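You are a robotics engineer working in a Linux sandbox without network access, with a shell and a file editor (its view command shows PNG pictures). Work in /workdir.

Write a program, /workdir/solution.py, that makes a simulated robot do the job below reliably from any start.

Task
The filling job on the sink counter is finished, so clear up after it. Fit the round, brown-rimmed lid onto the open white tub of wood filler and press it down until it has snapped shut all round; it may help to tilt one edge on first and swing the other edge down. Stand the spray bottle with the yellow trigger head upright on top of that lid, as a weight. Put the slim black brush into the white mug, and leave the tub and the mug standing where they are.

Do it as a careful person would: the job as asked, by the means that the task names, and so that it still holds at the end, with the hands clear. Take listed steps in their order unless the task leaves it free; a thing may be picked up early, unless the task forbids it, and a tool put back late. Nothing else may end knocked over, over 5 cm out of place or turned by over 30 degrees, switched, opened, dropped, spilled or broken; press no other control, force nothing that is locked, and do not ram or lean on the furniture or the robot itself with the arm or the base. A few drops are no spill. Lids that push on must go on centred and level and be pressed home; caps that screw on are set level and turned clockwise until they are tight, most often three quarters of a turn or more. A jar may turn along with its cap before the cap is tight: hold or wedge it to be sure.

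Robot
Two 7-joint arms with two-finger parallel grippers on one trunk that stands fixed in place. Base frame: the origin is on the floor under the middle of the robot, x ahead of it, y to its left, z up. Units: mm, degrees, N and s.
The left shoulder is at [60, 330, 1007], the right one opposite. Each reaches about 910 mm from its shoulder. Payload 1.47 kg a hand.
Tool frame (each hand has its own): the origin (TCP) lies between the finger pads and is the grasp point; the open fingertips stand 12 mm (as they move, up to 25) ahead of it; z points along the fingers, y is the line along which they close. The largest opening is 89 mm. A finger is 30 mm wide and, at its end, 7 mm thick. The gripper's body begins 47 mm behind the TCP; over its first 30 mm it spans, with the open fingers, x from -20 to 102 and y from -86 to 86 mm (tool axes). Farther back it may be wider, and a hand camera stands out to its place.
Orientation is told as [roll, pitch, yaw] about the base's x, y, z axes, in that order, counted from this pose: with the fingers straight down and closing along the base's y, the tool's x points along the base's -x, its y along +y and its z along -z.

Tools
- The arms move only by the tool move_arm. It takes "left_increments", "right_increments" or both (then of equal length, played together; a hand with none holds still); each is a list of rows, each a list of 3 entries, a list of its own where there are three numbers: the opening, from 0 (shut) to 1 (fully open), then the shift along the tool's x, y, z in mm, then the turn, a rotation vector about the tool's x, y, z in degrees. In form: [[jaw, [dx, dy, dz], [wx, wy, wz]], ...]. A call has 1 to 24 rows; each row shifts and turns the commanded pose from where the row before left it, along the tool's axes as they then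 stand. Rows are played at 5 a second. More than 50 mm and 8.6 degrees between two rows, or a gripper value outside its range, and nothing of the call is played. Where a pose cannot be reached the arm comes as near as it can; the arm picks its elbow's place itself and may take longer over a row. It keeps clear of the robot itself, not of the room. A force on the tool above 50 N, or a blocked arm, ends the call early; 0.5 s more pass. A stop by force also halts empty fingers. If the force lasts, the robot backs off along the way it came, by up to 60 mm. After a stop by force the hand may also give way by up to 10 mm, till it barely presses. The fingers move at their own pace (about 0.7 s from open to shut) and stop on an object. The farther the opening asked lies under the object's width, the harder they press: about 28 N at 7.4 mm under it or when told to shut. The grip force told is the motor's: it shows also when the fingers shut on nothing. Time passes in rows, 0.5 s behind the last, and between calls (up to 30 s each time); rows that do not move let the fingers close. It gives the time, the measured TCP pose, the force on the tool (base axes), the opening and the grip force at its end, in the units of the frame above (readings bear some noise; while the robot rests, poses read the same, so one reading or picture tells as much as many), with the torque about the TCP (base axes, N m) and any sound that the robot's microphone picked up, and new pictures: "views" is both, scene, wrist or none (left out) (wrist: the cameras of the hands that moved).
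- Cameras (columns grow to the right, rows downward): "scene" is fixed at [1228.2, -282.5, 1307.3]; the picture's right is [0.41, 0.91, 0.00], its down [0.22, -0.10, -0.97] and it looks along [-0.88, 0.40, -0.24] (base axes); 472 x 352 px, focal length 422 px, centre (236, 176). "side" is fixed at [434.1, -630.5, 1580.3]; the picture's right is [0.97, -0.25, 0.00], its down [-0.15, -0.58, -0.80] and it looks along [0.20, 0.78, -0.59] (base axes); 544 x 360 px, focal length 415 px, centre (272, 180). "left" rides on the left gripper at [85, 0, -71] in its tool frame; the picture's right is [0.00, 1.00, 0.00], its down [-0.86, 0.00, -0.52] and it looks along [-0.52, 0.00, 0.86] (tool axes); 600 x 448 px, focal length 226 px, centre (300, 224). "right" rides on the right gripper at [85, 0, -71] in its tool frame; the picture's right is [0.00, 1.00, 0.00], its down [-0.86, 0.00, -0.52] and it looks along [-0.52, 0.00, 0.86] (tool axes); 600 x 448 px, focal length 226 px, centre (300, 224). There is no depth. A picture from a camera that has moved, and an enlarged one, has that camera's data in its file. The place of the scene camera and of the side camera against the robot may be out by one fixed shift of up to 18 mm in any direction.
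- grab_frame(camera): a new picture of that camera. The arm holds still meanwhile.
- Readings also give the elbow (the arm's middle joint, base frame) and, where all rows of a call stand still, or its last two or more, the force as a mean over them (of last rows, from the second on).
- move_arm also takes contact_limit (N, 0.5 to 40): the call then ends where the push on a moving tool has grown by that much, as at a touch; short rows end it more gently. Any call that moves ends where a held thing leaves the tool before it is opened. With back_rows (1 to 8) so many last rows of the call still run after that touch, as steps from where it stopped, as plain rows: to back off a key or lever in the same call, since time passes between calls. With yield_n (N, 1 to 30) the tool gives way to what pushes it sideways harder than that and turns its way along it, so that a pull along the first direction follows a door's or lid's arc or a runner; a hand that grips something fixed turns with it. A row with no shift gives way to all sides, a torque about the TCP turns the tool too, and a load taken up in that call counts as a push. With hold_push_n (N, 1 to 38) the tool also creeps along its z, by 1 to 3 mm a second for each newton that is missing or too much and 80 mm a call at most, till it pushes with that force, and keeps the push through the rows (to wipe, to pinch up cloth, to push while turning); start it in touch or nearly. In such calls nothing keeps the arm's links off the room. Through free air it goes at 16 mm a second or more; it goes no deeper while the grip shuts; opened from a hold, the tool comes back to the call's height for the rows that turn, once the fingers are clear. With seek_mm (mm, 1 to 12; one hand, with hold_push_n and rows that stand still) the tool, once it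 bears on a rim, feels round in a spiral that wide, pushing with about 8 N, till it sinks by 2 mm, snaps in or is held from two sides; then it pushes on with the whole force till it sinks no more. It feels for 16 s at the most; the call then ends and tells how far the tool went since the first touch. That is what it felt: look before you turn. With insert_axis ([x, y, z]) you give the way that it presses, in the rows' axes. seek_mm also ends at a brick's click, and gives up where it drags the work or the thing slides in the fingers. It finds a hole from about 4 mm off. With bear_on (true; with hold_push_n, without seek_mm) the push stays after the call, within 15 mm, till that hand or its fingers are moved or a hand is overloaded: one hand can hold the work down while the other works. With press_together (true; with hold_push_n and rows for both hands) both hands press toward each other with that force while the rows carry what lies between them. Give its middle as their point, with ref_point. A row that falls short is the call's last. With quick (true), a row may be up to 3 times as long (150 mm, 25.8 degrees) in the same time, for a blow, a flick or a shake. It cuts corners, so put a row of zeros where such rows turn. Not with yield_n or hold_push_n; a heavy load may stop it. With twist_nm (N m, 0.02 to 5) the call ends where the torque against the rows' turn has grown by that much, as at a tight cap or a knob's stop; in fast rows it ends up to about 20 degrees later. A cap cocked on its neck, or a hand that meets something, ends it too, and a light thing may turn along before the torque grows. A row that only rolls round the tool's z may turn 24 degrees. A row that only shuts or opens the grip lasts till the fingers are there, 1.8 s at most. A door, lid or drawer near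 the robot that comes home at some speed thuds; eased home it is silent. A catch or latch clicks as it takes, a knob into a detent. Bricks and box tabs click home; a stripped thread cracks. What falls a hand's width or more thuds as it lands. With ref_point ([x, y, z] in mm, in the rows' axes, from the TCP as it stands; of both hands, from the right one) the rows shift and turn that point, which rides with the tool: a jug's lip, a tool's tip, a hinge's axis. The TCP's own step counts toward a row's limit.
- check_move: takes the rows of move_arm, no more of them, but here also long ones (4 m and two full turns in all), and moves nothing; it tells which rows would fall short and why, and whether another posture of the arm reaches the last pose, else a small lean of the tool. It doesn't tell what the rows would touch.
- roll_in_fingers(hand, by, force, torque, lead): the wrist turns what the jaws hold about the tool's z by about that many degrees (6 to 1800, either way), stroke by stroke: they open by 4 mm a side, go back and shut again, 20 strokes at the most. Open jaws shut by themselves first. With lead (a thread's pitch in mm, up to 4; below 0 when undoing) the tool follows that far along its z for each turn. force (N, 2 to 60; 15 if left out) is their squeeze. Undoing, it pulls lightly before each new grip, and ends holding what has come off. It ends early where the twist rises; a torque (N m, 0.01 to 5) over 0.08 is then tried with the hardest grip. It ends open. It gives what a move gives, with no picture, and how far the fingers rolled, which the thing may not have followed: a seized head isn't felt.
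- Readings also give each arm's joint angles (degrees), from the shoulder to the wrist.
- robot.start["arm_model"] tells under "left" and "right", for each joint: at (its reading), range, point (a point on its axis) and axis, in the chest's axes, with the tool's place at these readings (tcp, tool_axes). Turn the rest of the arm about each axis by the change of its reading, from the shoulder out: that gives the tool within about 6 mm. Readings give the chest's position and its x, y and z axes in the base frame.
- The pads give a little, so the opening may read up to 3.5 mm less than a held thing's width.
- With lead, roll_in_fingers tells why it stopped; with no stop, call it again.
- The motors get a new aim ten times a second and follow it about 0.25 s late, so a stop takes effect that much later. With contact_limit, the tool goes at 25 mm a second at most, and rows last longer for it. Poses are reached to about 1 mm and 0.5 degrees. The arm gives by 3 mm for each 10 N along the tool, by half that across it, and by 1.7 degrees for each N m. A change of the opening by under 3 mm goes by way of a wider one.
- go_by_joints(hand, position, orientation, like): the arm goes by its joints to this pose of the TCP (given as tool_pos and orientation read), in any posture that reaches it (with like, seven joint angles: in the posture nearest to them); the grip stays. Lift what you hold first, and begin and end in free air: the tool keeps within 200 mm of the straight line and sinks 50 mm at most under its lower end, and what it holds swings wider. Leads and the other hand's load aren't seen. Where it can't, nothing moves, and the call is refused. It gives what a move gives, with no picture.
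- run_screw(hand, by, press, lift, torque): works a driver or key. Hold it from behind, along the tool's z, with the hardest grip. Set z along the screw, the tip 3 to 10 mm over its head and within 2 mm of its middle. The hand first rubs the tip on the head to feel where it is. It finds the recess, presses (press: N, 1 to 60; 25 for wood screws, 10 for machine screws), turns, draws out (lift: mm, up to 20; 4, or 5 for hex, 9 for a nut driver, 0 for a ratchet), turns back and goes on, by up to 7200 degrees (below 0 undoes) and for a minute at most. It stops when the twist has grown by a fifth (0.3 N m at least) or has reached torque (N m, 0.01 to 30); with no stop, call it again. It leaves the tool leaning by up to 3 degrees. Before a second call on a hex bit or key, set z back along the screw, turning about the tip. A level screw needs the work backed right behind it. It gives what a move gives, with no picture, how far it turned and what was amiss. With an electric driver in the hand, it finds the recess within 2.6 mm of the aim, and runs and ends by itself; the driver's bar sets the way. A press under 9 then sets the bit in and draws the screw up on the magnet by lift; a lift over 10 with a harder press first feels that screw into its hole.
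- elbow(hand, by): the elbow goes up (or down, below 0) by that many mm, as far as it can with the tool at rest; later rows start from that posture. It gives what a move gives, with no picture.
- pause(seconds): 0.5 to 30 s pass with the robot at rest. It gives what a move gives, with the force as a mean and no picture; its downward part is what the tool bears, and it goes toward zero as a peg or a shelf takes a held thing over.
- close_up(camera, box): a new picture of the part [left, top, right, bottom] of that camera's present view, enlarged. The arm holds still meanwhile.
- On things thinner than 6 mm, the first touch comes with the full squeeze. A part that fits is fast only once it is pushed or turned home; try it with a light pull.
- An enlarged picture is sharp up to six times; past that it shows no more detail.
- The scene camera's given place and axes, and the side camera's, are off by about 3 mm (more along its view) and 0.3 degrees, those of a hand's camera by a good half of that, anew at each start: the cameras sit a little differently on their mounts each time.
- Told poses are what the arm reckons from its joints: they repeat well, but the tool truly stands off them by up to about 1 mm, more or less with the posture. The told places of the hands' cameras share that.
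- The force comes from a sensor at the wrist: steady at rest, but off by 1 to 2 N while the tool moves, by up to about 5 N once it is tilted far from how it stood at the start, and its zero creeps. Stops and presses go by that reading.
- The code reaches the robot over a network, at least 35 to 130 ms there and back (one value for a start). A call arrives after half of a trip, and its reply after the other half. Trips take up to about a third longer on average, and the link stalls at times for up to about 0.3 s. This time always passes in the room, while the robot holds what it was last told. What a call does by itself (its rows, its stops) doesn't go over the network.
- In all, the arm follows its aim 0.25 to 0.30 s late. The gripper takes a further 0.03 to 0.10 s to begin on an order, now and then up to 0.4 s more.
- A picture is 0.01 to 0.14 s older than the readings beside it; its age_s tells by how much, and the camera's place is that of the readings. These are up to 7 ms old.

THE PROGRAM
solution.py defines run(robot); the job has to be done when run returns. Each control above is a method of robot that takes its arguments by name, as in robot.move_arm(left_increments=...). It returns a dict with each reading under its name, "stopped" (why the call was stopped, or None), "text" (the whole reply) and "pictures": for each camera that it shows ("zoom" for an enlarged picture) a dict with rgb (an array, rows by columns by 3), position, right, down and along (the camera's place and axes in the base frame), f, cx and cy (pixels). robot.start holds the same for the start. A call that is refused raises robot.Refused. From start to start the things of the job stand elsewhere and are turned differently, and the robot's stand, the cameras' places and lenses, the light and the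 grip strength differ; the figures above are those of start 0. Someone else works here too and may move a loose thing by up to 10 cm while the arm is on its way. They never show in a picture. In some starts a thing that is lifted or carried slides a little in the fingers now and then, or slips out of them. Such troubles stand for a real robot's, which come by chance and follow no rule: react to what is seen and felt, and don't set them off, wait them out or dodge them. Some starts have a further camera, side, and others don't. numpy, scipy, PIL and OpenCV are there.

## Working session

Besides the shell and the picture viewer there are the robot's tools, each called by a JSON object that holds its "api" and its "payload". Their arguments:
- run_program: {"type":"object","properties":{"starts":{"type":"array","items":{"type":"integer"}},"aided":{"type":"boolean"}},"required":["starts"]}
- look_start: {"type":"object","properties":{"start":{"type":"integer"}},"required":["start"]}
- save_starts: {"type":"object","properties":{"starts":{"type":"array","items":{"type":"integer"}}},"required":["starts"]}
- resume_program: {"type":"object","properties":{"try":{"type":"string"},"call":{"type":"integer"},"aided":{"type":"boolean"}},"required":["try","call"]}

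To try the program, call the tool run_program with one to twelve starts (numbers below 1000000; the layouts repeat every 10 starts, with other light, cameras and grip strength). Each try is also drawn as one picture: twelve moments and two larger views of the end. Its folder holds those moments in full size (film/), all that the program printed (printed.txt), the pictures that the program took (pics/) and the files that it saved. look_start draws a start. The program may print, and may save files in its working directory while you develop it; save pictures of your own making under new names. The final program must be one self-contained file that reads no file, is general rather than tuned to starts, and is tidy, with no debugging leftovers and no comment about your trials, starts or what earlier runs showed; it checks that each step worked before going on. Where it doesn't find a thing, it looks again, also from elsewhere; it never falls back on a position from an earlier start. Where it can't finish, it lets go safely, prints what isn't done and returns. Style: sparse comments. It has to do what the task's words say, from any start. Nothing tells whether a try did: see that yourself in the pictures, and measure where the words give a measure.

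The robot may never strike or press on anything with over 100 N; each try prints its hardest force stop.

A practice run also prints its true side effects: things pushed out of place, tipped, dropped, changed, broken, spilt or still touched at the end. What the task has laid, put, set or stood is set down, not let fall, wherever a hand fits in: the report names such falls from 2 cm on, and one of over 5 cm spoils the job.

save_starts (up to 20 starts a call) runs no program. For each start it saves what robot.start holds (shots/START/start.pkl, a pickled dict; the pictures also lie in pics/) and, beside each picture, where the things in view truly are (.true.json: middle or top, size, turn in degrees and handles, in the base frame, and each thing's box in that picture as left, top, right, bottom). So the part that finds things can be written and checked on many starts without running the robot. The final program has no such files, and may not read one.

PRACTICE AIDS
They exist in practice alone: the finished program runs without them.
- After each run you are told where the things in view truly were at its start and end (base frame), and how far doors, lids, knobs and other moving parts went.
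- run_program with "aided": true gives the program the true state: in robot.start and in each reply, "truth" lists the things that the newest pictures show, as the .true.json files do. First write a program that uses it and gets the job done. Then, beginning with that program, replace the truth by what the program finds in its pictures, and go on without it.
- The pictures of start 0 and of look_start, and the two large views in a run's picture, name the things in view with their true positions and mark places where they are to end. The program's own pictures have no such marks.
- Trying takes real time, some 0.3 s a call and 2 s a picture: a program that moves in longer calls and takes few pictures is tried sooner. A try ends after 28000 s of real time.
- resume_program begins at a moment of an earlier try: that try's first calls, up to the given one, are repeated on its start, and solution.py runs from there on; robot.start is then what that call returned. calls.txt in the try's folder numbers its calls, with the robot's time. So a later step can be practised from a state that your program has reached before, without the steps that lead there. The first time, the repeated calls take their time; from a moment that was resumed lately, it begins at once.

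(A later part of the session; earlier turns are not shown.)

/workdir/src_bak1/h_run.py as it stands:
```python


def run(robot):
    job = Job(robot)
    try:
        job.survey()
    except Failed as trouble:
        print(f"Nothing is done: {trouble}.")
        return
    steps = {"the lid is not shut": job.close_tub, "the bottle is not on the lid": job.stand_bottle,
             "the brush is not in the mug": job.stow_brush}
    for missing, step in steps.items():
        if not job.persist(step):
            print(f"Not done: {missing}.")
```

```bash
cd /workdir && cat src/f_eyes.py src/h_run.py
```

```text
# ---------------------------------------------------------------- finding things

OUTLINES = {"lid": lid_outline, "tub": tub_outline, "mug": mug_outline, "bottle": bottle_outline, "brush": brush_outline}
TURNS = {"bottle": range(0, 360, 30), "brush": range(0, 360, 6)}
EXTENTS = {"lid": (LID_R, -10, 20), "tub": (TUB_R, 0, TUB_H), "mug": (MUG_R, 40, MUG_H + 10),
           "bottle": (45, 190, BOTTLE_H + 10), "brush": (BRUSH_L / 2, -5, 5)}
LIKELY, SURE = 0.3, 0.55  # merits from which a sight counts, and from which no wider search is needed


def merit_of(shares):
    """How well an outline fits, from its shares in each view."""
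    each = shares[:, 1] - 0.3 * shares[:, 0]
    return float(np.sum(np.where(each > 0, each, each / 2)))


class Sight:
    """An outline fitted to the views, from a peak of the search."""

    def __init__(self, views, outline, peak, height_doubt=0.01):
        _, place, degrees, shifts = peak
        x, self.shifts, shares = fit(views, lambda x: [(outline, (x[:3], turn(UP, x[3])))], [*place, degrees],
                                     [30, 30, height_doubt, 20], shifts)
        self.views, self.foot, self.degrees, self.shares = views, x[:3], x[3], shares[:, 0]
        self.upturned = outline is rim_outline
        self.merit = merit_of(self.shares) * (0.6 if self.upturned else 1)  # the rim alone fits either way up


def best_sight(sights):
    return max(sights, key=lambda sight: sight.merit, default=None)


def pose_scores(views, outline, poses):
    """How well the outline shows at each pose."""
    nudges, scores = box_points((-1, -1, -1), (1, 1, 1), 1), np.zeros(len(poses))
    for view, (i, pose) in itertools.product(views, enumerate(poses)):
        agree, seen = Probes(view, outline, pose).score(nudges * view.doubt, 4)
        scores[i] += (agree - 0.2 * seen).max()
    return scores


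class Eyes:
    """Takes the pictures and keeps the room's things where they are seen."""

    def __init__(self, robot, room, arms):
        self.robot, self.room = robot, room
        self.arms = {arm.hand: arm for arm in arms}
        self.first = robot.start["pictures"]
        self.mounts, self.offsets = {}, {}
        for hand, arm in self.arms.items():
            picture = self.first[hand]
            axes = np.array([picture["right"], picture["down"], picture["along"]])
            self.mounts[hand] = ((picture["position"] - arm.pos) @ arm.rot, axes @ arm.rot)
        self.overview = [self.view(camera, picture) for camera, picture in self.first.items()]

    def view(self, camera, picture, skip=()):
        view = View(picture, camera, 2.0 if camera in self.arms else 4.0 if camera in self.offsets else 10.0)
        view.offset = self.offsets.get(camera, 0)
        view.eye = view.eye - view.offset
        view.hide([solid for arm in self.arms.values() for solid in arm.solids()] + self.room.solids(skip))
        return view

    def lens(self, camera):
        """The camera as it stands now, with its first picture."""
        picture = dict(self.first[camera])
        if camera in self.arms:
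            arm, (place, axes) = self.arms[camera], self.mounts[camera]
            picture["position"] = arm.pos + arm.rot @ place
            picture["right"], picture["down"], picture["along"] = axes @ arm.rot.T
        return picture

    def look(self, points, skip):
        """New views, enlarged on the points, from the cameras that show some of them."""
        views = []
        for camera in self.first:
            view = self.view(camera, self.lens(camera), skip)
            pixels = view.pixels(points)
            if np.mean(look_up(view.nearest, pixels[None]) > length(points.mean(0) - view.eye) - 60) < 0.1:
                continue
            pixels = np.clip(pixels[pixels[:, 0] > -1e4], 0, view.size)
            low, high = pixels.min(0), pixels.max(0)
            half = view.size / 2 * np.clip(((high - low) / view.size).max(), 1 / 5, 1)
            middle = np.clip((low + high) / 2, half, view.size - half)
            box = np.round(np.concatenate([middle - half, middle + half])).astype(int).tolist()
            views.append(self.view(camera, self.robot.close_up(camera=camera, box=box)["pictures"]["zoom"], skip))
        return views

    def look_at(self, name, middle, reach):
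        radius, low, high = EXTENTS[name]
        points = [ring(middle + UP * h, (radius + reach) * share) for h in (low, high) for share in (0.3, 0.65, 1)]
        return self.look(np.vstack(points), (name, "tub") if name == "lid" else (name,))

    def spot(self, name, views, middle, reach):
        """The best sight of the thing within reach of middle, at any level it can stand at."""
        counter, levels = self.room.counter, [(OUTLINES[name], BRUSH_R if name == "brush" else 0)]
        levels += {"lid": [(rim_outline, 0), (shut_outline, SHUT_H - LID_H)], "bottle": [(bottle_outline, SHUT_H)]}.get(name, [])
        sights = []
        for outline, height in levels:
            if reach > 50 or abs(counter.top + height - middle[2]) < 20:
                peaks = search(views, outline, at(middle, counter.top + height), reach, TURNS.get(name, (0,)), 4.0,
                               lambda places: counter.margin(places) > (-25 if name == "lid" else 15))
                sights += [Sight(views, outline, peak) for peak in peaks if peak[0] > peaks[0][0] / 2]
        return best_sight(sights)

    def note(self, name, sight):
        if name == "mug" and length(sight.foot - self.room.things["mug"]) > 12:
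            self.room.handle = None
        self.room.things[name] = sight.foot
        if name == "brush":
            self.room.brush_axis = heading(sight.degrees)
        if name == "bottle":
            self.room.trigger = heading(sight.degrees)
        if name == "lid":
            self.room.upturned = sight.upturned
            if sight.foot[2] > self.room.counter.top + TUB_H / 2:
                self.room.things["tub"] = at(sight.foot, self.room.counter.top)

    def calibrate(self, sight):
        """Learn how far off the fixed cameras stand from a thing that a hand's camera has seen too."""
        good = {view.camera: view.offset + shift for view, shift, share in zip(sight.views, sight.shifts, sight.shares)
                if share[1] > 0.6}
        if good.keys() & self.arms.keys():
            self.offsets.update({camera: offset for camera, offset in good.items() if camera not in self.arms})

    def find(self, name, everywhere=False):
        """Look for the thing where it was, then round that place; tells whether it was found."""
        counter, last = self.room.counter, self.room.things.get(name)
        sight = None if last is None else self.spot(name, self.look_at(name, last, 25), last, 16)
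        if not sight or sight.merit < SURE or length(sight.foot - last) > 7:
            middle, reach = (counter.corner + counter.axes @ [-130, 290, 0], 380) if everywhere or last is None else (last, 130)
            sight = self.spot(name, self.look_at(name, middle, reach), middle, reach) or sight
            if not sight or sight.merit < LIKELY / 2:
                return False
            sight = self.spot(name, self.look_at(name, sight.foot, 25), sight.foot, 16)
        if not sight or sight.merit < LIKELY:
            return False
        self.note(name, sight)
        self.calibrate(sight)
        return True

    def look_over(self):
        """Bring the places of the standing things up to date."""
        for name in ("tub", "mug", "bottle"):
            self.find(name)
        if self.room.handle is None:
            self.find_handle()

    def gather(self, cameras):
        """Add whole pictures to the overview."""
        self.overview += [self.view(camera, self.robot.grab_frame(camera=camera)["pictures"][camera]) for camera in cameras]

    def survey(self):
        """Find the counter and what stands on it in the overview; tells whether that worked."""
        def in_reach(places):
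            return (places[..., 0] > -100) & (np.abs(np.hypot(places[..., 0], places[..., 1]) - 650) < 350)

        views = self.overview
        peaks = [peak for z in range(800, 1100, 30) for peak in search(views, lid_outline, at((200, 0), z), 850, (0,), 8, in_reach)]
        if not peaks:
            return False
        sights = {"lid": Sight(views, lid_outline, max(peaks, key=lambda peak: peak[0]), 30)}
        for name in ("tub", "mug", "bottle"):
            peaks = search(views, OUTLINES[name], sights["lid"].foot, 650, TURNS.get(name, (0,))[::2], 6, in_reach)
            sights[name] = best_sight(Sight(views, OUTLINES[name], peak) for peak in peaks)
        self.log = sights  #dbg
        if not all(sight and sight.merit > SURE for sight in sights.values()):
            return False
        self.room.things.update({name: sight.foot for name, sight in sights.items()})
        self.calibrate(sights["lid"])
        for view in views:
            view.hide(self.room.solids(()))
            view.eye = view.eye - self.offsets.get(view.camera, 0)
        self.room.counter = find_counter(views, sights["lid"].foot, list(self.room.things.values()))
        return True

    def place_counter(self):
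        self.room.counter = fit_counter(self.overview, self.room.counter)

    def find_handle(self):
        """Note the way that the mug's handle points, if one way stands out."""
        mug, bearings = self.room.things["mug"], np.arange(0, 360, 10)
        views = self.look(np.vstack([ring(mug + UP * h, 85) for h in (0, MUG_H)]), ())
        scores = pose_scores(views, handle_outline, [(mug, turn(UP, bearing)) for bearing in bearings])
        if scores.max() > np.roll(scores, -scores.argmax())[3:-2].max() + 0.2:
            self.room.handle = heading(bearings[scores.argmax()])

    def held_lid(self, arm):
        """See how the held lid hangs (middle and droop, as for hooked_pose); tells whether the tub is seen under it."""
        ahead, tub, load = arm.rot[:, 2], self.room.things["tub"], arm.load
        level = tool_axes(np.cross(ahead, np.cross(UP, ahead)), ahead)

        def lid(x):
            axes = turn(level[:, 1], x[3]) @ level
            return [(lid_outline, (arm.pos + arm.rot @ x[:3] - ahead * LID_R + axes @ [LID_R, 0, -LID_H / 2], axes))]

        def both(x):
            return lid(x) + [(tub_outline, (at(x[4:], tub[2]), np.eye(3)))]

        rim = ring(arm.pos + arm.rot @ PINCH, LID_R + 12)
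        views = self.look(np.vstack([rim + UP * 12, rim - UP * 80, ring(tub, TUB_R + 12)]), ("lid", "tub"))
        doubts, reaches = [3, 1.5, 4, 8, 15, 15], (9, 6, 4, 2.5, 1.5, 1.5)
        fits = [fit(views, lid, [*PINCH, droop], doubts[:4], np.zeros((len(views), 3)), reaches) for droop in range(0, 105, 8)]
        x, shifts, shares = max(fits, key=lambda found: merit_of(found[2][:, 0]))
        self.log = x, shares, views, lid, shifts  #dbg
        if merit_of(shares[:, 0]) < LIKELY:
            raise Failed("the lid is not seen in the fingers")
        load.middle, load.droop = x[:3], x[3]
        for peak in search(views, tub_outline, tub, 24)[:1]:
            x, _, shares = fit(views, both, [*PINCH, load.droop, *peak[1][:2]], doubts, shifts, reaches[1:])
            self.log = x, shares, views, both, _  #dbg
            if min(merit_of(shares[:, 0]), merit_of(shares[:, 1])) > LIKELY:
                load.middle, load.droop, self.room.things["tub"] = x[:3], x[3], at(x[4:], tub[2])
                return True
        return False

    def held_brush(self, arm):
        """See how far the brush has swung between the fingers; gives that angle and turns the load by it."""
        points = arm.load.points
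        axis = unit(points[0] - points[-1])
        pivot = points[0] + axis * (([0, 0, tip_reach(arm.opening) - 5] - points[0]) @ axis)
        swings = np.arange(-48, 49, 3)
        tips = np.array([turn([0, 1, 0], swing) @ (points[0] - pivot) for swing in swings])
        views = self.look(arm.pos + (pivot + np.vstack([tips * 0.1, tips * 0.5, tips])) @ arm.rot.T, ("brush",))
        poses = [(arm.pos + arm.rot @ pivot, arm.rot @ tool_axes([0, 1, 0], tip)) for tip in tips]
        views = [view for view in views if view.camera != arm.hand]
        scores = pose_scores(views, lambda eye: shaft_outline(eye, 10, length(tips[0]) - 8), poses)
        scores -= np.minimum(0.02 * np.abs(swings), 0.2)
        swing = swings[scores.argmax()] if scores.max() > 0.35 else 0
        arm.load.points = pivot + (points - pivot) @ turn([0, 1, 0], swing).T
        self.log = scores.max(), swing  #dbg
        return abs(swing)

    def brush_in_mug(self):
        """Whether the brush is seen leaning on the mug's rim from inside."""
        rim = self.room.things["mug"] + UP * MUG_H
        views = self.look(np.vstack([ring(rim + UP * h, r) for h in (-20, 50) for r in (20, 80)]), ("mug", "brush"))
        poses = [(rim + heading(bearing) * 36, turn(UP, bearing) @ turn([0, 1, 0], -slope))
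                 for bearing, slope in itertools.product(range(0, 360, 6), (40, 48, 56, 64))]
        scores = pose_scores(views, lambda eye: shaft_outline(eye, -12, 32), poses)
        self.log = scores.max()  #dbg
        return scores.max() > 0.9


def run(robot):
    job = Job(robot)
    try:
        job.survey()
    except job.mishaps as trouble:
        print(f"Nothing is done: {trouble}.")
        return
    shut = job.persist(job.close_tub)
    weighted = shut and job.persist(job.stand_bottle)
    stowed = job.persist(job.stow_brush)
    weighted = weighted and job.persist(job.stand_bottle)  # only looks, if the bottle still stands there
    shut = shut and job.room.sound != "pop"
    for done, what in ((shut, "shutting the tub"), (weighted, "standing the bottle on the lid"),
                       (stowed, "putting the brush into the mug")):
        print(f"{'Done' if done else 'Not done'}: {what}.")
```

```bash
cd /workdir && cat src/a_geom.py src/b_room.py
```

```text
"""Clear up the sink counter: lid onto the tub, spray bottle onto the lid, brush into the mug."""
import functools
import itertools
import math
import re

import cv2
import numpy as np
from scipy import ndimage, optimize
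from scipy.spatial.transform import Rotation

HANDS = ("right", "left")
UP = np.array([0.0, 0.0, 1.0])
TOOL_DOWN = np.diag([-1.0, 1.0, -1.0])
CAMERA_PLACE = np.array([85.0, 0.0, -71.0])
CAMERA_AXES = np.array([[0.0, 1.0, 0.0], [-0.856, 0.0, -0.517], [-0.517, 0.0, 0.856]])

# Sizes in mm; a pair is a circle's radius and height.
LID_R, LID_H, LABEL_R, LABEL_H = 57.6, 9.5, 42.3, 8.2
TUB_R, TUB_H = 55.0, 89.0
BAND, FILLER, LIP = ((49.0, 5.1), (49.0, 8.9)), (51.1, 59.4), (53.4, 89.4)
SHUT_H, SEATED_H = 92.0, 93.6  # the lid's top over the counter when snapped shut, and when it only sits on the tub
MUG_R, MUG_H, MUG_RIM, MUG_FOOT = 45.0, 80.0, (43.3, 78.0), (40.5, 2.1)
BOTTLE_R, BOTTLE_H, COLLAR = 42.0, 297.0, (16.3, 223.7, 242.0)
HEAD = ((11, 247), (-13, 247), (-26, 263), (-20, 278), (20, 295), (31, 295), (31, 283))
BRUSH_L, BRUSH_R, BRUSH_HEAD, BRISTLES = 145.0, 4.7, 38.0, 18.0
MAX_OPENING = 89.0


class Failed(Exception):
    """A step did not work out."""


class Lost(Failed):
    """A thing was not found from any place."""


# ---------------------------------------------------------------- geometry

def unit(v):
    v = np.asarray(v, float)
    return v / np.linalg.norm(v, axis=-1, keepdims=True)


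def length(v):
    return float(np.linalg.norm(v))


def at(xy, z):
    return np.array([xy[0], xy[1], z], float)


def heading(degrees):
    return np.array([math.cos(math.radians(degrees)), math.sin(math.radians(degrees)), 0.0])


def ring(middle, radius, count=12):
    return np.array([middle + heading(a) * radius for a in np.arange(count) * 360 / count])


def azimuth(v):
    return math.degrees(math.atan2(v[1], v[0]))


def turn(axis, degrees):
    return Rotation.from_rotvec(unit(axis) * math.radians(degrees)).as_matrix()


def tool_axes(z, x):
    z = unit(z)
    x = unit(x - z * np.dot(x, z))
    return np.stack([x, np.cross(z, x), z], 1)


def orientation(rot):
    """Roll, pitch and yaw of the tool, as the robot counts them."""
    m = rot @ TOOL_DOWN
    yaw = math.atan2(m[1, 0], m[0, 0])
    m = turn(UP, -math.degrees(yaw)) @ m
    return np.degrees([math.atan2(-m[1, 2], m[1, 1]), math.atan2(-m[2, 0], m[0, 0]), yaw]).tolist()


def angle_between(ra, rb):
    return math.degrees(Rotation.from_matrix(ra.T @ rb).magnitude())


def between(a, b, step, degrees):
    """Poses on the straight way from pose a (left out) to pose b."""
    spin = Rotation.from_matrix(a[1].T @ b[1]).as_rotvec()
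    n = max(1, math.ceil(length(b[0] - a[0]) / step), math.ceil(math.degrees(length(spin)) / degrees))
    return [(a[0] + (b[0] - a[0]) * i / n, a[1] @ Rotation.from_rotvec(spin * i / n).as_matrix())
            for i in range(1, n + 1)]


def tip_reach(opening):
    """How far the fingertips stand ahead of the TCP."""
    return float(np.interp(opening, [0, 22, 44, 67, 89], [24.8, 25.3, 23.9, 19.9, 12.7]))


def box_points(lo, hi, spacing):
    axes = [np.linspace(a, b, max(2, math.ceil((b - a) / spacing) + 1)) for a, b in zip(lo, hi)]
    grid = np.stack(np.meshgrid(*axes), -1).reshape(-1, 3)
    return grid[(np.isclose(grid, lo) | np.isclose(grid, hi)).any(1)]


@functools.lru_cache(None)
def hand_points(opening):
    """Points on the hand's body and on its fingers, in the tool frame."""
    half, tip = opening / 2, tip_reach(opening)
    body = [box_points((-26, -54, -75), (30, 54, -42), 22), box_points((-34, -55, -150), (37, 55, -95), 36),
            box_points((-56, -20, -117), (-36, 20, -74), 45), box_points((76, -19, -98), (112, 19, -60), 20),
            [[55, 0, -110]]]
    fingers = []
    for side in (-1, 1):
        flip = np.array([1, side, 1])
        body.append(box_points((-7, half + 12, tip - 76), (7, 54 + 0.38 * opening, tip - 62), 25) * flip)
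        body.append(box_points((-14, half, tip - 60), (14, half + 18, tip - 38), 30) * flip)
        fingers.append(box_points((-15, half, tip - 32), (15, half + 14, tip - 13), 20) * flip)
        fingers.append(box_points((-15, half, tip - 0.1), (15, half + 7, tip), 15)[::2] * flip)
    return np.vstack(body), np.vstack(fingers)


def hand_solids(opening):
    """The hand's convex parts, in the tool frame."""
    half, tip = opening / 2, tip_reach(opening)
    parts = [box_points((-28, -55, -70), (30, 55, -45), 200), box_points((-34, -55, -165), (37, 55, -70), 200),
             box_points((40, -19, -115), (112, 19, -66), 200)]
    for flip in ([1, 1, 1], [1, -1, 1]):
        parts.append(np.vstack([box_points((-16, half - 1, tip), (16, half + 8, tip + 1), 200),
                                box_points((-16, half - 1, tip - 45), (16, half + 16, tip - 13), 200)]) * flip)
        parts.append(np.vstack([box_points((-16, half - 1, tip - 60), (16, half + 20, tip - 32), 200),
                                box_points((-9, 40, -75), (9, 58 + 0.38 * opening, tip - 60), 200)]) * flip)
    return parts


def spin_matrices(axis, angles):
    k = np.cross(np.eye(3), axis)
    return np.eye(3) + np.sin(angles)[:, None, None] * k + (1 - np.cos(angles))[:, None, None] * (k @ k)


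class Chain:
    """Kinematics of one arm, for many postures at once (radians)."""

    RADII = np.array([68, 62, 62, 66, 58, 56, 54, 66, 42, 42, 46])

    def __init__(self, start, hand):
        model = start["arm_model"][hand]
        origin, axes = np.array(start["chest position"]), np.array(start["chest axes"])
        self.zero = np.radians(model["at"])
        self.low, self.high = np.radians(model["range"]).T
        self.points = origin + np.array(model["point"]) @ axes
        self.axes = unit(np.array(model["axis"]) @ axes)
        self.tcp = origin + np.array(model["tcp"]) @ axes
        self.tool = Rotation.from_matrix((np.array(model["tool_axes"]) @ axes).T).as_matrix()
        self.shoulder = self.points[0]
        self.low[3] = math.radians(28)  # the elbow is straight a little below this

    def seeds(self, random, count):
        middle, spread = np.radians([[0, 10, 0, 90, 0, 45, 0], [90, 45, 70, 30, 160, 100, 160]])
        return middle + spread * random.uniform(-1, 1, (count, 7))

    def forward(self, q):
        rot, shift = np.broadcast_to(np.eye(3), (len(q), 3, 3)), np.zeros((len(q), 3))
        points, axes = [], []
        for i in range(7):
            points.append(rot @ self.points[i] + shift)
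            axes.append(rot @ self.axes[i])
            rot = rot @ spin_matrices(self.axes[i], q[:, i] - self.zero[i])
            shift = points[-1] - rot @ self.points[i]
        return rot @ self.tcp + shift, rot @ self.tool, np.stack(points, 1), np.stack(axes, 1)

    def solve(self, q, pos, rot, steps):
        """Least joint motion from the postures q to the poses; gives postures and which got there."""
        for step in range(steps + 1):
            tcp, tool, points, axes = self.forward(q)
            error = np.hstack([(pos - tcp) / 300, Rotation.from_matrix(rot @ tool.transpose(0, 2, 1)).as_rotvec()])
            size = np.linalg.norm(error, axis=1)
            if step == steps or size.max() < 0.001:
                return q, size < 0.006
            jac = np.concatenate([np.cross(axes, tcp[:, None] - points) / 300, axes], 2)
            error *= np.minimum(1, 0.5 / np.maximum(size, 1e-9))[:, None]
            gain = np.linalg.solve(jac.transpose(0, 2, 1) @ jac + 0.002 * np.eye(6), error[..., None])
            q = np.clip(q + (jac @ gain)[..., 0], self.low + 0.03, self.high - 0.03)

    def slack(self, q):
        return np.degrees(np.minimum(q - self.low, self.high - q).min(-1))

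    def balls(self, q):
        """Centres of balls (RADII) that cover the links, and the tool's poses."""
        tcp, tool, points, axes = self.forward(q)
        shoulder, upper, elbow, wrist = points[:, 1], points[:, 2], points[:, 3], points[:, 5]
        bend = wrist + axes[:, 4] * np.sum((elbow - wrist) * axes[:, 4], 1, keepdims=True)
        centres = [shoulder, shoulder * 0.6 + upper * 0.4, shoulder * 0.25 + upper * 0.75, elbow]
        centres += [bend + (wrist - bend) * t for t in (0.2, 0.47, 0.74, 1.0)]
        centres += [tcp - tool[:, :, 2] * back for back in (175, 210, 250)]
        return np.stack(centres, 1), tcp, tool


class Counter:
    """The sink counter; u runs along the wall and v towards it, from the corner of the slanting front edge."""

    EDGE = heading(125.2)
    INWARD = heading(35.2)
    EDGE_LENGTH, LEFT_END, SINK_U, SINK_V, WALL_V = 615.0, -355.0, 85.0, 33.0, 578.0

    def __init__(self, corner, degrees):
        self.corner, self.degrees = np.array(corner, float), degrees
        self.top = self.corner[2]
        self.axes = turn(UP, degrees)
        self.edge, self.inward = self.axes @ self.EDGE, self.axes @ self.INWARD

    def local(self, points):
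        return (points - self.corner) @ self.axes

    def inset(self, points):
        """How far inside the front edge."""
        return (points - self.corner) @ self.inward

    def margin(self, points):
        """How far inside the outline of the flat top."""
        u, v, _ = np.moveaxis(self.local(points), -1, 0)
        return np.min([self.inset(points), v, u - self.LEFT_END, self.SINK_U - u, self.WALL_V - v], 0)

    def top_distance(self, points):
        u, v, h = np.moveaxis(self.local(points), -1, 0)
        outside = np.max([-self.inset(points) - 6 * (h < -4), -v - 6, self.LEFT_END - u], 0)
        return np.minimum(corner_distance(outside, h), corner_distance(np.maximum(self.SINK_U - u, -v), h - 9))

    def wall_distance(self, points):
        u, v, h = np.moveaxis(self.local(points), -1, 0)
        jamb = corner_distance(u - self.LEFT_END - 20, self.WALL_V - 35 - v)
        tap = corner_distance(np.maximum(270 - u, 320 - v), h - 170)
        return np.min([self.WALL_V - v, jamb, tap], 0)


def corner_distance(a, b):
    """Signed distance from the region where both a and b are negative."""
    return np.hypot(np.maximum(a, 0), np.maximum(b, 0)) + np.minimum(np.maximum(a, b), 0)


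class Room:
    """The counter and the things on it, each by the middle of its foot."""

    SHAPES = {"lid": [(LID_R, 0, LID_H)], "tub": [(TUB_R, 0, TUB_H)], "mug": [(MUG_R, 0, MUG_H)],
              "bottle": [(BOTTLE_R, 0, 150), (28, 150, 222), (42, 222, BOTTLE_H)]}

    def __init__(self):
        self.counter = None
        self.things = {}
        self.brush_axis = self.handle = None  # the ways that the brush's head and the mug's handle point
        self.trigger = np.zeros(3)  # and the bottle's trigger
        self.upturned = False  # whether the lid lies on its face
        self.sound = None  # what was last heard of the lid: a snap as it shuts, a pop as it comes off

    def set_top(self, top):
        """Put the counter, and the things with it, at this height."""
        rise = UP * (top - self.counter.top)
        self.counter.corner, self.counter.top = self.counter.corner + rise, top
        for name in self.things:
            self.things[name] = self.things[name] + rise

    def solids(self, skip):
        """Convex sets of points that cover the standing things."""
        return [np.vstack([ring(foot + UP * h, r) for h in heights]) for name, foot in self.things.items()
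                if name not in skip for r, *heights in self.SHAPES.get(name, [])]

    def thing_distance(self, name, points):
        offset = points - self.things[name]
        if name == "brush":
            along = np.clip(offset @ self.brush_axis, -BRUSH_L / 2, BRUSH_L / 2)
            return np.linalg.norm(offset - along[..., None] * self.brush_axis, axis=-1) - 2 * BRUSH_R
        parts = [(offset, *shape) for shape in self.SHAPES[name]]
        if name == "mug":
            parts.append((offset, 76, 0, 72) if self.handle is None else (offset - self.handle * 56, 22, 0, 72))
        return np.min([corner_distance(np.hypot(p[..., 0], p[..., 1]) - r, np.maximum(low - p[..., 2], p[..., 2] - high))
                       for p, r, low, high in parts], 0)

    def distance(self, points, skip=()):
        x, y, z = np.moveaxis(points, -1, 0)
        found = [np.hypot(x + 135, y) - 35, corner_distance(x - 170, z - 750),
                 corner_distance(np.hypot(x - 60, np.abs(y) - 330) - 65, z - 980)]
        if self.counter and "wall" not in skip:
            found.append(self.counter.wall_distance(points))
        if self.counter and "counter" not in skip:
            found.append(self.counter.top_distance(points))
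        found += [self.thing_distance(name, points) for name in self.things if name not in skip]
        return np.min(found, 0)
```

```bash
cd /workdir && cat src/c_vision.py src/c_zcounter.py
```

```text
# ---------------------------------------------------------------- vision

# Weights of log brightness, redness and yellowness.
TINTS = {"dark": (-0.7, 0, 0), "brown": (-0.3, 0.9, 0.4), "tan": (0, 1.0, 1.0), "yellow": (0, 0.3, 0.7),
         "blue": (-0.9, 0, -0.6), "light": (1.0, 0, 0)}
ROUGHNESS = {"yellow": 1.6, "dark": 0.7}  # mm by which the outlines may miss edges of these tints


class View:
    """A picture with its camera; doubt is how far that camera may stand from where it is told to."""

    def __init__(self, picture, camera=None, doubt=2.0):
        self.camera, self.doubt = camera, doubt
        self.eye = np.asarray(picture["position"], float)
        self.axes = np.array([picture["right"], picture["down"], picture["along"]], float)
        self.f, self.centre = picture["f"], np.array([picture["cx"], picture["cy"]], float)
        self.rgb, self.size = picture["rgb"], np.array(picture["rgb"].shape[1::-1])
        self.nearest = np.full(self.rgb.shape[:2], 1e4, np.float32)

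    def image(self):
        red, green, blue = np.moveaxis(np.log(self.rgb.astype(np.float32) + 6), -1, 0)
        return np.dstack([(red + green + blue) / 3, red - green, green - blue])

    def pixels(self, points):
        x, y, depth = (points @ axis - self.eye @ axis for axis in self.axes)
        gain = self.f / np.maximum(depth, 10)
        return np.stack([np.where(depth > 10, x * gain + self.centre[0], -1e4), y * gain + self.centre[1]], -1)

    def scale(self, point):
        """Pixels a millimetre."""
        return self.f / max(10.0, (point - self.eye) @ self.axes[2])

    def hide(self, solids):
        """Note where these convex solids cover the picture, and how near they are."""
        for solid in sorted(solids, key=lambda solid: -np.linalg.norm(solid - self.eye, axis=1).min()):
            seen = (solid - self.eye) @ self.axes.T
            if (seen[:, 2] > 10).mean() > 0.5:
                pixels = np.clip(seen[:, :2] / np.maximum(seen[:, 2:], 5) * self.f + self.centre, -2e4, 2e4)
                cv2.fillConvexPoly(self.nearest, cv2.convexHull(pixels.astype(np.int32)), np.linalg.norm(seen, axis=1).min())

    @functools.lru_cache(24)
    def steps(self, tint, blur):
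        """The tint's step across each pixel, along columns and rows."""
        smooth = cv2.GaussianBlur(cv2.transform(self.image, np.float32([TINTS[tint]])), (0, 0), blur)
        return cv2.merge([cv2.Sobel(smooth, -1, *order, scale=0.31 * math.hypot(blur, 0.8)) for order in ((1, 0), (0, 1))])

    def plan(self, middle, reach, cell):
        """The brightness of the level plane through middle as seen from above, and where it is in view."""
        steps = np.arange(-round(reach / cell), round(reach / cell) + 1) * cell
        places = middle + np.stack([*np.meshgrid(steps, steps, indexing="ij"), np.zeros((len(steps),) * 2)], -1)
        smooth = cv2.GaussianBlur(self.image[..., 0], (0, 0), max(0.4, 0.45 * cell * self.scale(middle)))
        found = look_up(np.dstack([smooth, self.nearest]), self.pixels(places))
        return found[..., 0], found[..., 1] > np.linalg.norm(places - self.eye, axis=2)


def look_up(image, pixels):
    return cv2.remap(image, (pixels - 0.5).astype(np.float32), None, cv2.INTER_LINEAR, borderValue=0)


# An outline is a list of edges as they show from an eye, all in the thing's own axes. An edge is (points along it,
# a point on the side where the tint is stronger, the tint, how far it lies from the points away from that side).

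def arc(eye, radius, height, first, last, step=15):
    """Points on a level circle, between these bearings counted from the eye's."""
    angles = np.radians(azimuth(eye) + np.linspace(first, last, round((last - first) / step) + 1))
    return np.stack([radius * np.cos(angles), radius * np.sin(angles), np.full(len(angles), height)], 1)


def flanks(eye, radius, low, high, tint, count, top_radius=None):
    """The two sides of an upright cylinder or cone."""
    graze = math.degrees(math.acos(min(0.99, radius / length(eye[:2]))))
    ends = zip(*(arc(eye, r, h, -graze, graze, 2 * graze) for r, h in ((radius, low), (top_radius or radius, high))))
    return [(np.linspace(a, b, count), UP * (low + high) / 2, tint, 0) for a, b in ends]


def rim_outline(eye):
    """The lid without its label, as it shows when it is upturned."""
    middle, near, far = UP * LID_H / 2, (-67, 67), (105, 255)
    edges = [(arc(eye, LID_R - 0.2, LID_H - 0.5, *(far if eye[2] > LID_H else near)), middle, "brown", 0),
             (arc(eye, LID_R, 0.7, *(near if eye[2] > 0 else far)), middle, "brown", 0)]
    return edges + flanks(eye, LID_R, 2, LID_H - 2.5, "brown", 2)


def lid_outline(eye):
    label = arc(eye, LABEL_R, LABEL_H, 0, 345)
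    return rim_outline(eye) + [(label, label * [1.1, 1.1, 1], "brown", 0)] * int(eye[2] > LID_H + 0.2 * length(eye[:2]))


def wall_outline(eye):
    """The tub's white sides and the brown band round its foot."""
    bottom, top = arc(eye, *BAND[0], -66, 66, 11), arc(eye, *BAND[1], -66, 66, 22)
    return [(bottom, bottom + UP, "brown", 0), (top, top - UP, "brown", 0)] + flanks(eye, 52.2, 50, 74, "light", 4, 53.6)


def tub_outline(eye):
    def within(points, radius, height):
        crossing = points + (eye - points) * ((height - points[:, 2]) / (eye[2] - points[:, 2]))[:, None]
        return points[np.hypot(crossing[:, 0], crossing[:, 1]) < radius - 1.5]

    edges = wall_outline(eye) + flanks(eye, TUB_R, TUB_H - 6, TUB_H - 2, "light", 2)
    if eye[2] > TUB_H + 5:
        filler, lip = within(arc(eye, *FILLER, 5, 355, 10), *LIP), within(arc(eye, *LIP, -85, 85, 10), *FILLER)
        edges += [(points, points * [0.9, 0.9, 1], "tan", 0) for points in (filler, lip) if len(points) > 1]
    return edges


def shut_outline(eye):
    """The lid on the tub, from the lid's foot."""
    drop = UP * (SHUT_H - LID_H)
    return lid_outline(eye) + [(points - drop, side - drop, *rest) for points, side, *rest in wall_outline(eye + drop)]


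def mug_outline(eye):
    """The blue line of the rim, and the white body."""
    rim, foot = arc(eye, *MUG_RIM, 0, 345), arc(eye, *MUG_FOOT, -72, 72, 12)
    edges = [(rim, rim * [grow, grow, 1], "blue", 1.7) for grow in (0.9, 1.1)]
    return edges + [(foot, foot + UP, "light", 0)] + flanks(eye, MUG_FOOT[0] + 0.5, 8, 58, "light", 7)


def handle_outline(eye):
    """The mug's handle, which points along x."""
    out = np.array([turn([0, 1, 0], angle)[:, 0] for angle in range(-70, 71, 14)])
    bow, across = [48, 0, 46] + out * 23, unit(np.cross(eye, np.cross(out, [0, 1, 0])))
    return [(bow, bow + across * side, "light", 4.0) for side in (1, -1)]


def bottle_outline(eye):
    """The yellow head, whose trigger points along x, and the black collar under it."""
    corners = np.array([[x, y, h] for x, h in HEAD for y in (-11, 11)])
    ray = unit(UP * 270 - eye)
    plane = tool_axes(ray, UP + [0.01, 0, 0])[:, :2]
    flat = (corners - eye) @ plane / ((corners - eye) @ ray)[:, None]
    hull = corners[cv2.convexHull(flat.astype(np.float32), returnPoints=False)[:, 0]]
    edges = [(np.linspace(a, b, 2 + round(length((b - a) @ plane) / 7) + 1)[1:-1], UP * 270, "yellow", 0)
             for a, b in zip(hull, np.roll(hull, 1, 0)) if length((b - a) @ plane) > 11]
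    radius, low, high = COLLAR
    foot = arc(eye, radius, low, -60, 60, 20)
    return edges + [(foot, foot + UP, "dark", 0)] + flanks(eye, radius, low + 3, high - 3, "dark", 4)


def brush_outline(eye):
    """The brush lies along x with its head forward and its bristles to the right."""
    end, neck, edges = BRUSH_L / 2, BRUSH_L / 2 - BRUSH_HEAD, []
    along, aside = np.eye(3)[:2]
    for side, last in ((1, end - 4), (-1, neck - 8)):
        shaft = np.linspace(5 - end, last, round((last + end) / 9))[:, None] * along
        edges.append((shaft, shaft - aside * side, "dark", BRUSH_R - 0.3))
    tips = np.linspace([neck + 5, -BRISTLES, 0], [end - 5, -BRISTLES, 0], 5)
    edges.append((tips, tips + aside, "dark", 1.0))
    for x, first, last, inward in ((-end, 2, -2, 1), (end, 2, -13, -1), (neck, -8, -14, 1)):
        points = np.linspace([x, first, 0], [x, last, 0], 3)
        edges.append((points, points + along * inward, "dark", 3 * abs(unit(eye)[0])))
    return edges


def shaft_outline(eye, first, last):
    """A stretch of the brush's shaft, which runs along x."""
    shaft = np.linspace([first, 0, 0], [last, 0, 0], round((last - first) / 6))
    return [(shaft, shaft + unit(np.cross(eye, [side, 0, 0])), "dark", BRUSH_R - 0.3) for side in (1, -1)]


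class Probes:
    """Points on an outline in one view, with the way across it in the picture."""

    def __init__(self, view, outline, pose):
        self.view, (origin, axes) = view, pose
        local, normals, self.tints, offsets = [], [], [], []
        for points, side, tint, offset in outline((view.eye - origin) @ axes):
            pixels = view.pixels(origin + points @ axes.T)
            normal = np.gradient(pixels, axis=0)[:, ::-1] * [1, -1]
            normal /= np.linalg.norm(normal, axis=1, keepdims=True) + 1e-9
            normal *= np.sign(np.sum(normal * (view.pixels(origin + side @ axes.T) - pixels), 1))[:, None]
            local, normals = local + [points], normals + [normal]
            self.tints, offsets = self.tints + [tint] * len(points), offsets + [offset] * len(points)
        self.local, self.normals, self.offsets = np.vstack(local), np.vstack(normals), np.array(offsets, float)
        self.points = origin + self.local @ axes.T
        middle = self.points.mean(0)
        self.scale, self.range = view.scale(middle), length(middle - view.eye)
        self.noise = np.hypot(0.6, np.array([ROUGHNESS.get(tint, 0.4) for tint in self.tints]) * self.scale)

    def read(self, pixels, blur):
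        """At rows of pixels, one for each probe: the step across the outline, the whole step, and whether in view."""
        blur, found = min(max(0.8, 1.25 ** round(math.log(blur, 1.25))), 18), np.empty(pixels.shape, np.float32)
        for tint in set(self.tints):
            chosen = np.array(self.tints) == tint
            found[:, chosen] = look_up(self.view.steps(tint, blur), pixels[:, chosen])
        across = found[..., 0] * self.normals[:, 0] + found[..., 1] * self.normals[:, 1]
        return across, np.sqrt(found[..., 0] ** 2 + found[..., 1] ** 2), look_up(self.view.nearest, pixels) > self.range

    def place(self, points, blur):
        """Where the edges show at this blur; those of a thin line spread with it."""
        spread = np.where(self.offsets > 1.5, np.maximum(self.offsets * self.scale, 1.1 * blur), self.offsets * self.scale)
        return self.view.pixels(points) - self.normals * spread[:, None]

    def score(self, shifts, cell):
        """For each shift of the thing, how well the probes agree in sum, and how many are in view."""
        blur = max(0.8, 0.55 * cell * self.scale)
        across, whole, seen = self.read(self.place(shifts[:, None] + self.points, blur), blur)
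        agree = across * np.abs(across) / ((whole + 0.1) * (whole + 1e-3))
        return (agree * seen).sum(1) / len(self.local), seen.mean(1)

    def measure(self, reach):
        """How many pixels off each probe the nearest fitting edge is, how clear it is, and which are in view."""
        reach = max(reach * self.scale, 2.5 * self.noise.max(), 2.0)
        blur, steps = max(0.8, min(reach / 4, 0.5 * self.scale + reach / 10)), np.linspace(-reach, reach, 21)
        across, whole, seen = self.read(self.place(self.points, blur) + steps[:, None, None] * self.normals, blur)
        worth = np.maximum(across, 0) ** 3 / (whole ** 2 + 1e-6) * (1 - 0.6 * (steps[:, None] / reach) ** 2)
        best, each = worth[1:-1].argmax(0) + 1, np.arange(len(self.local))
        before, peak, after = (across[best + k, each] for k in (-1, 0, 1))
        bend = np.minimum(before + after - 2 * peak, -1e-6)
        off = steps[best] + np.clip((before - after) / (2 * bend), -1.5, 1.5) * (steps[1] - steps[0])
        clear = np.clip(worth[best, each] / 0.15 - 0.2, 0, 1) * (peak > 0.9 * np.maximum(before, after))
        return off, clear * seen.all(0), seen.all(0)


def search(views, outline, middle, reach, turns=(0,), cell=4.0, allowed=None):
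    """The likeliest places on the level plane round middle: (score, place, turn, each view's shift), best first."""
    tile = 33
    count = max(1, round(2 * reach / cell / tile))
    tile = math.ceil(2 * reach / cell / count)
    steps = (np.arange(count * tile) - (count * tile - 1) / 2) * cell
    places = middle + np.stack([*np.meshgrid(steps, steps, indexing="ij"), np.zeros((len(steps),) * 2)], -1)
    wanted = np.ones(places.shape[:2], bool) if allowed is None else allowed(places)
    sums, seen = np.zeros((2, len(views), len(turns)) + places.shape[:2], np.float32)
    tiles = [np.s_[i:i + tile, j:j + tile] for i, j in itertools.product(range(0, len(steps), tile), repeat=2)]
    for (v, view), part, (t, degrees) in itertools.product(enumerate(views), tiles, enumerate(turns)):
        centre = places[part].mean((0, 1))
        border = view.size / 2 + (tile * cell + 100) * view.scale(centre)
        if wanted[part].any() and np.all(np.abs(view.pixels(centre) - view.size / 2) < border):
            probes = Probes(view, outline, (centre, turn(UP, degrees)))
            sums[v, t][part][wanted[part]], seen[v, t][part][wanted[part]] = probes.score(places[part][wanted[part]] - centre, cell)
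    slack = [round(1.5 * view.doubt / cell + 0.2) for view in views]
    merit = sums - 0.2 * seen
    total = sum(ndimage.maximum_filter(merit[v], (1, 2 * k + 1, 2 * k + 1)) * 0.8 + merit[v] * 0.2 for v, k in enumerate(slack))
    total = np.where(wanted, total, -9)
    peaks = []
    for _ in range(3):
        t, i, j = np.unravel_index(total.argmax(), total.shape)
        if total[t, i, j] <= 0:
            break
        shifts = []
        for v, k in enumerate(slack):
            part = np.s_[max(i - k, 0):i + k + 1, max(j - k, 0):j + k + 1]
            near = places[part].reshape(-1, 3) - places[i, j]
            shifts.append(near[(merit[v, t][part].ravel() - 0.002 * np.linalg.norm(near, axis=1)).argmax()])
        peaks.append((total[t, i, j], places[i, j], turns[t], np.array(shifts)))
        total[:, np.linalg.norm(places - places[i, j], axis=2) < 25] = -9
    return peaks


def fit(views, parts, start, doubts, shifts, reaches=(6, 4, 2.5, 1.5, 1.5)):
    """Fit outlines to the edges in all views at once, each view with a shift of its own.

    parts(x) gives the outlines with their poses. Gives x, the shifts, and for each view and outline the shares of the
    probes that are in view and that lie on an edge.
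    """
    n = len(start)
    x = np.concatenate([start, np.ravel(shifts)]).astype(float)
    prior = np.concatenate([start, np.zeros(3 * len(views))])
    stiffness = np.concatenate([doubts, np.repeat([view.doubt for view in views], 3)]) ** -2.0
    for reach in reaches:
        normal, pull, shares = np.diag(stiffness), stiffness * (prior - x), []
        nudged = [parts(x[:n] + 0.01 * step) for step in np.eye(n)]
        for v, view in enumerate(views):
            own = slice(n + 3 * v, n + 3 * v + 3)
            for k, (outline, (origin, axes)) in enumerate(parts(x[:n])):
                probes = Probes(view, outline, (origin + x[own], axes))
                off, clear, seen = probes.measure(reach)
                base = view.pixels(probes.points)
                slope = np.stack([np.sum((view.pixels(probes.points + step * 0.01) - base) * probes.normals, 1) / 0.01
                                  for step in np.eye(3)], 1)
                rows = np.zeros((len(off), len(x)))
                rows[:, own] = slope
                for i, moved in enumerate(nudged):
                    motion = moved[k][1][0] - origin + probes.local @ (moved[k][1][1] - axes).T
                    rows[:, i] = np.sum(slope * motion, 1) / 0.01
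                noise = probes.noise
                weight = clear / (noise ** 2 * (1 + (off / np.maximum(1.4 * noise, 0.4 * reach * probes.scale)) ** 2)) * 25 / len(off)
                normal += rows.T @ (rows * weight[:, None])
                pull += rows.T @ (weight * off)
                shares.append((seen.mean(), np.mean(clear * (np.abs(off) < 1.7 * noise))))
        x += np.linalg.solve(normal, pull)
    return x[:n], x[n:].reshape(-1, 3), np.reshape(shares, (len(views), -1, 2))


def counter_lines():
    """Points on the counter's edges, the way across in which they get lighter, and their weights."""
    lines = [(Counter.EDGE * 10, Counter.EDGE * (Counter.EDGE_LENGTH - 10), Counter.INWARD, 1.0),
             (at((Counter.SINK_U + 4, 50), 0), at((Counter.SINK_U + 4, 560), 0), heading(0), 0.8),
             (at((Counter.SINK_U - 3, 50), 0), at((Counter.SINK_U - 3, 560), 0), heading(180), 0.5),
             (at((110, Counter.SINK_V + 2), 0), at((400, Counter.SINK_V + 2), 0), heading(90), 0.5)]
    points, normals = [], []
    for a, b, normal, weight in lines:
        n = round(length(b - a) / 12)
        points.append(np.linspace(a, b, n))
        normals.append(np.tile(normal * weight, (n, 1)))
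    return np.vstack(points)[:, :2], np.vstack(normals)[:, :2]


def slope_map(views, middle, reach, cell, blur):
    """Mean over the views of the clipped brightness slope on the plane."""
    total, count = 0.0, 0.5
    for view in views:
        brightness, seen = view.plan(middle, reach, cell)
        slope = np.dstack(np.gradient(cv2.GaussianBlur(brightness, (0, 0), blur / cell))) * blur / cell
        slope /= np.linalg.norm(slope, axis=2, keepdims=True) + 0.06
        seen = cv2.erode(seen.astype(np.float32), np.ones((7, 7)))[..., None]
        total, count = total + slope * seen, count + seen
    return total / np.sqrt(count)


def find_counter(views, middle, things):
    """Search for the counter's edges in the plane through middle, such that it bears the things."""
    points, normals = counter_lines()
    cell, reach = 5.0, 900.0
    slopes = slope_map(views, middle, reach, cell, 5.0)
    n, span = round(reach / cell), 130
    steps = np.arange(-span, span + 1) * cell
    corners = middle + np.stack([*np.meshgrid(steps, steps, indexing="ij"), np.zeros((len(steps),) * 2)], -1)
    slopes = np.pad(slopes, ((span, span), (span, span), (0, 0))).astype(np.float32)
    best = (-np.inf, None)
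    for degrees in np.arange(-180, 180, 1.0):
        probe = Counter(np.zeros(3), degrees)
        allowed = probe.inset(-corners) < -150
        if not allowed.any():
            continue
        for thing in things:
            allowed &= probe.margin(thing - corners) > -10
        if not allowed.any():
            continue
        rows, columns = np.nonzero(allowed)
        spin = probe.axes[:2, :2]
        shifts = np.round(points @ spin.T / cell).astype(int) + n
        found = slopes[rows[:, None] + shifts[:, 0], columns[:, None] + shifts[:, 1]]
        scores = np.einsum("ijk,jk->i", found, normals @ spin.T)
        i = scores.argmax()
        if scores[i] > best[0]:
            best = (scores[i], Counter(corners[rows[i], columns[i]], degrees))
    return best[1]


def fit_counter(views, counter):
    """Refine the counter's place on sharper edges."""
    points, normals = counter_lines()
    middle, reach, cell = counter.corner + counter.axes @ [0, 280, 0], 520.0, 1.5
    pivot = np.array([-80.0, 200.0])
    for blur, span in ((4.0, 8.0), (2.0, 3.0)):
        slopes = slope_map(views, middle, reach, cell, blur)

        def moved(x):
            spin = turn(UP, counter.degrees + x[2] / 5)
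            return Counter(counter.corner + (counter.axes - spin) @ at(pivot, 0) + at(x, 0), counter.degrees + x[2] / 5)

        def misfit(x):
            trial = moved(x)
            spin = trial.axes[:2, :2]
            index = ((points @ spin.T + (trial.corner - middle)[:2]) / cell + round(reach / cell)).T
            found = np.stack([ndimage.map_coordinates(slopes[..., k], index, order=1) for k in (0, 1)], 1)
            return -np.sum(found * (normals @ spin.T)) / len(points)

        start = min(itertools.product(np.linspace(-span, span, 5), repeat=3), key=lambda x: misfit(np.array(x)))
        simplex = np.array(start) + np.vstack([np.zeros(3), np.eye(3) * 1.5])
        found = optimize.minimize(misfit, start, method="Nelder-Mead", options={"initial_simplex": simplex, "xatol": 0.1})
        counter = moved(found.x)
    return counter
```

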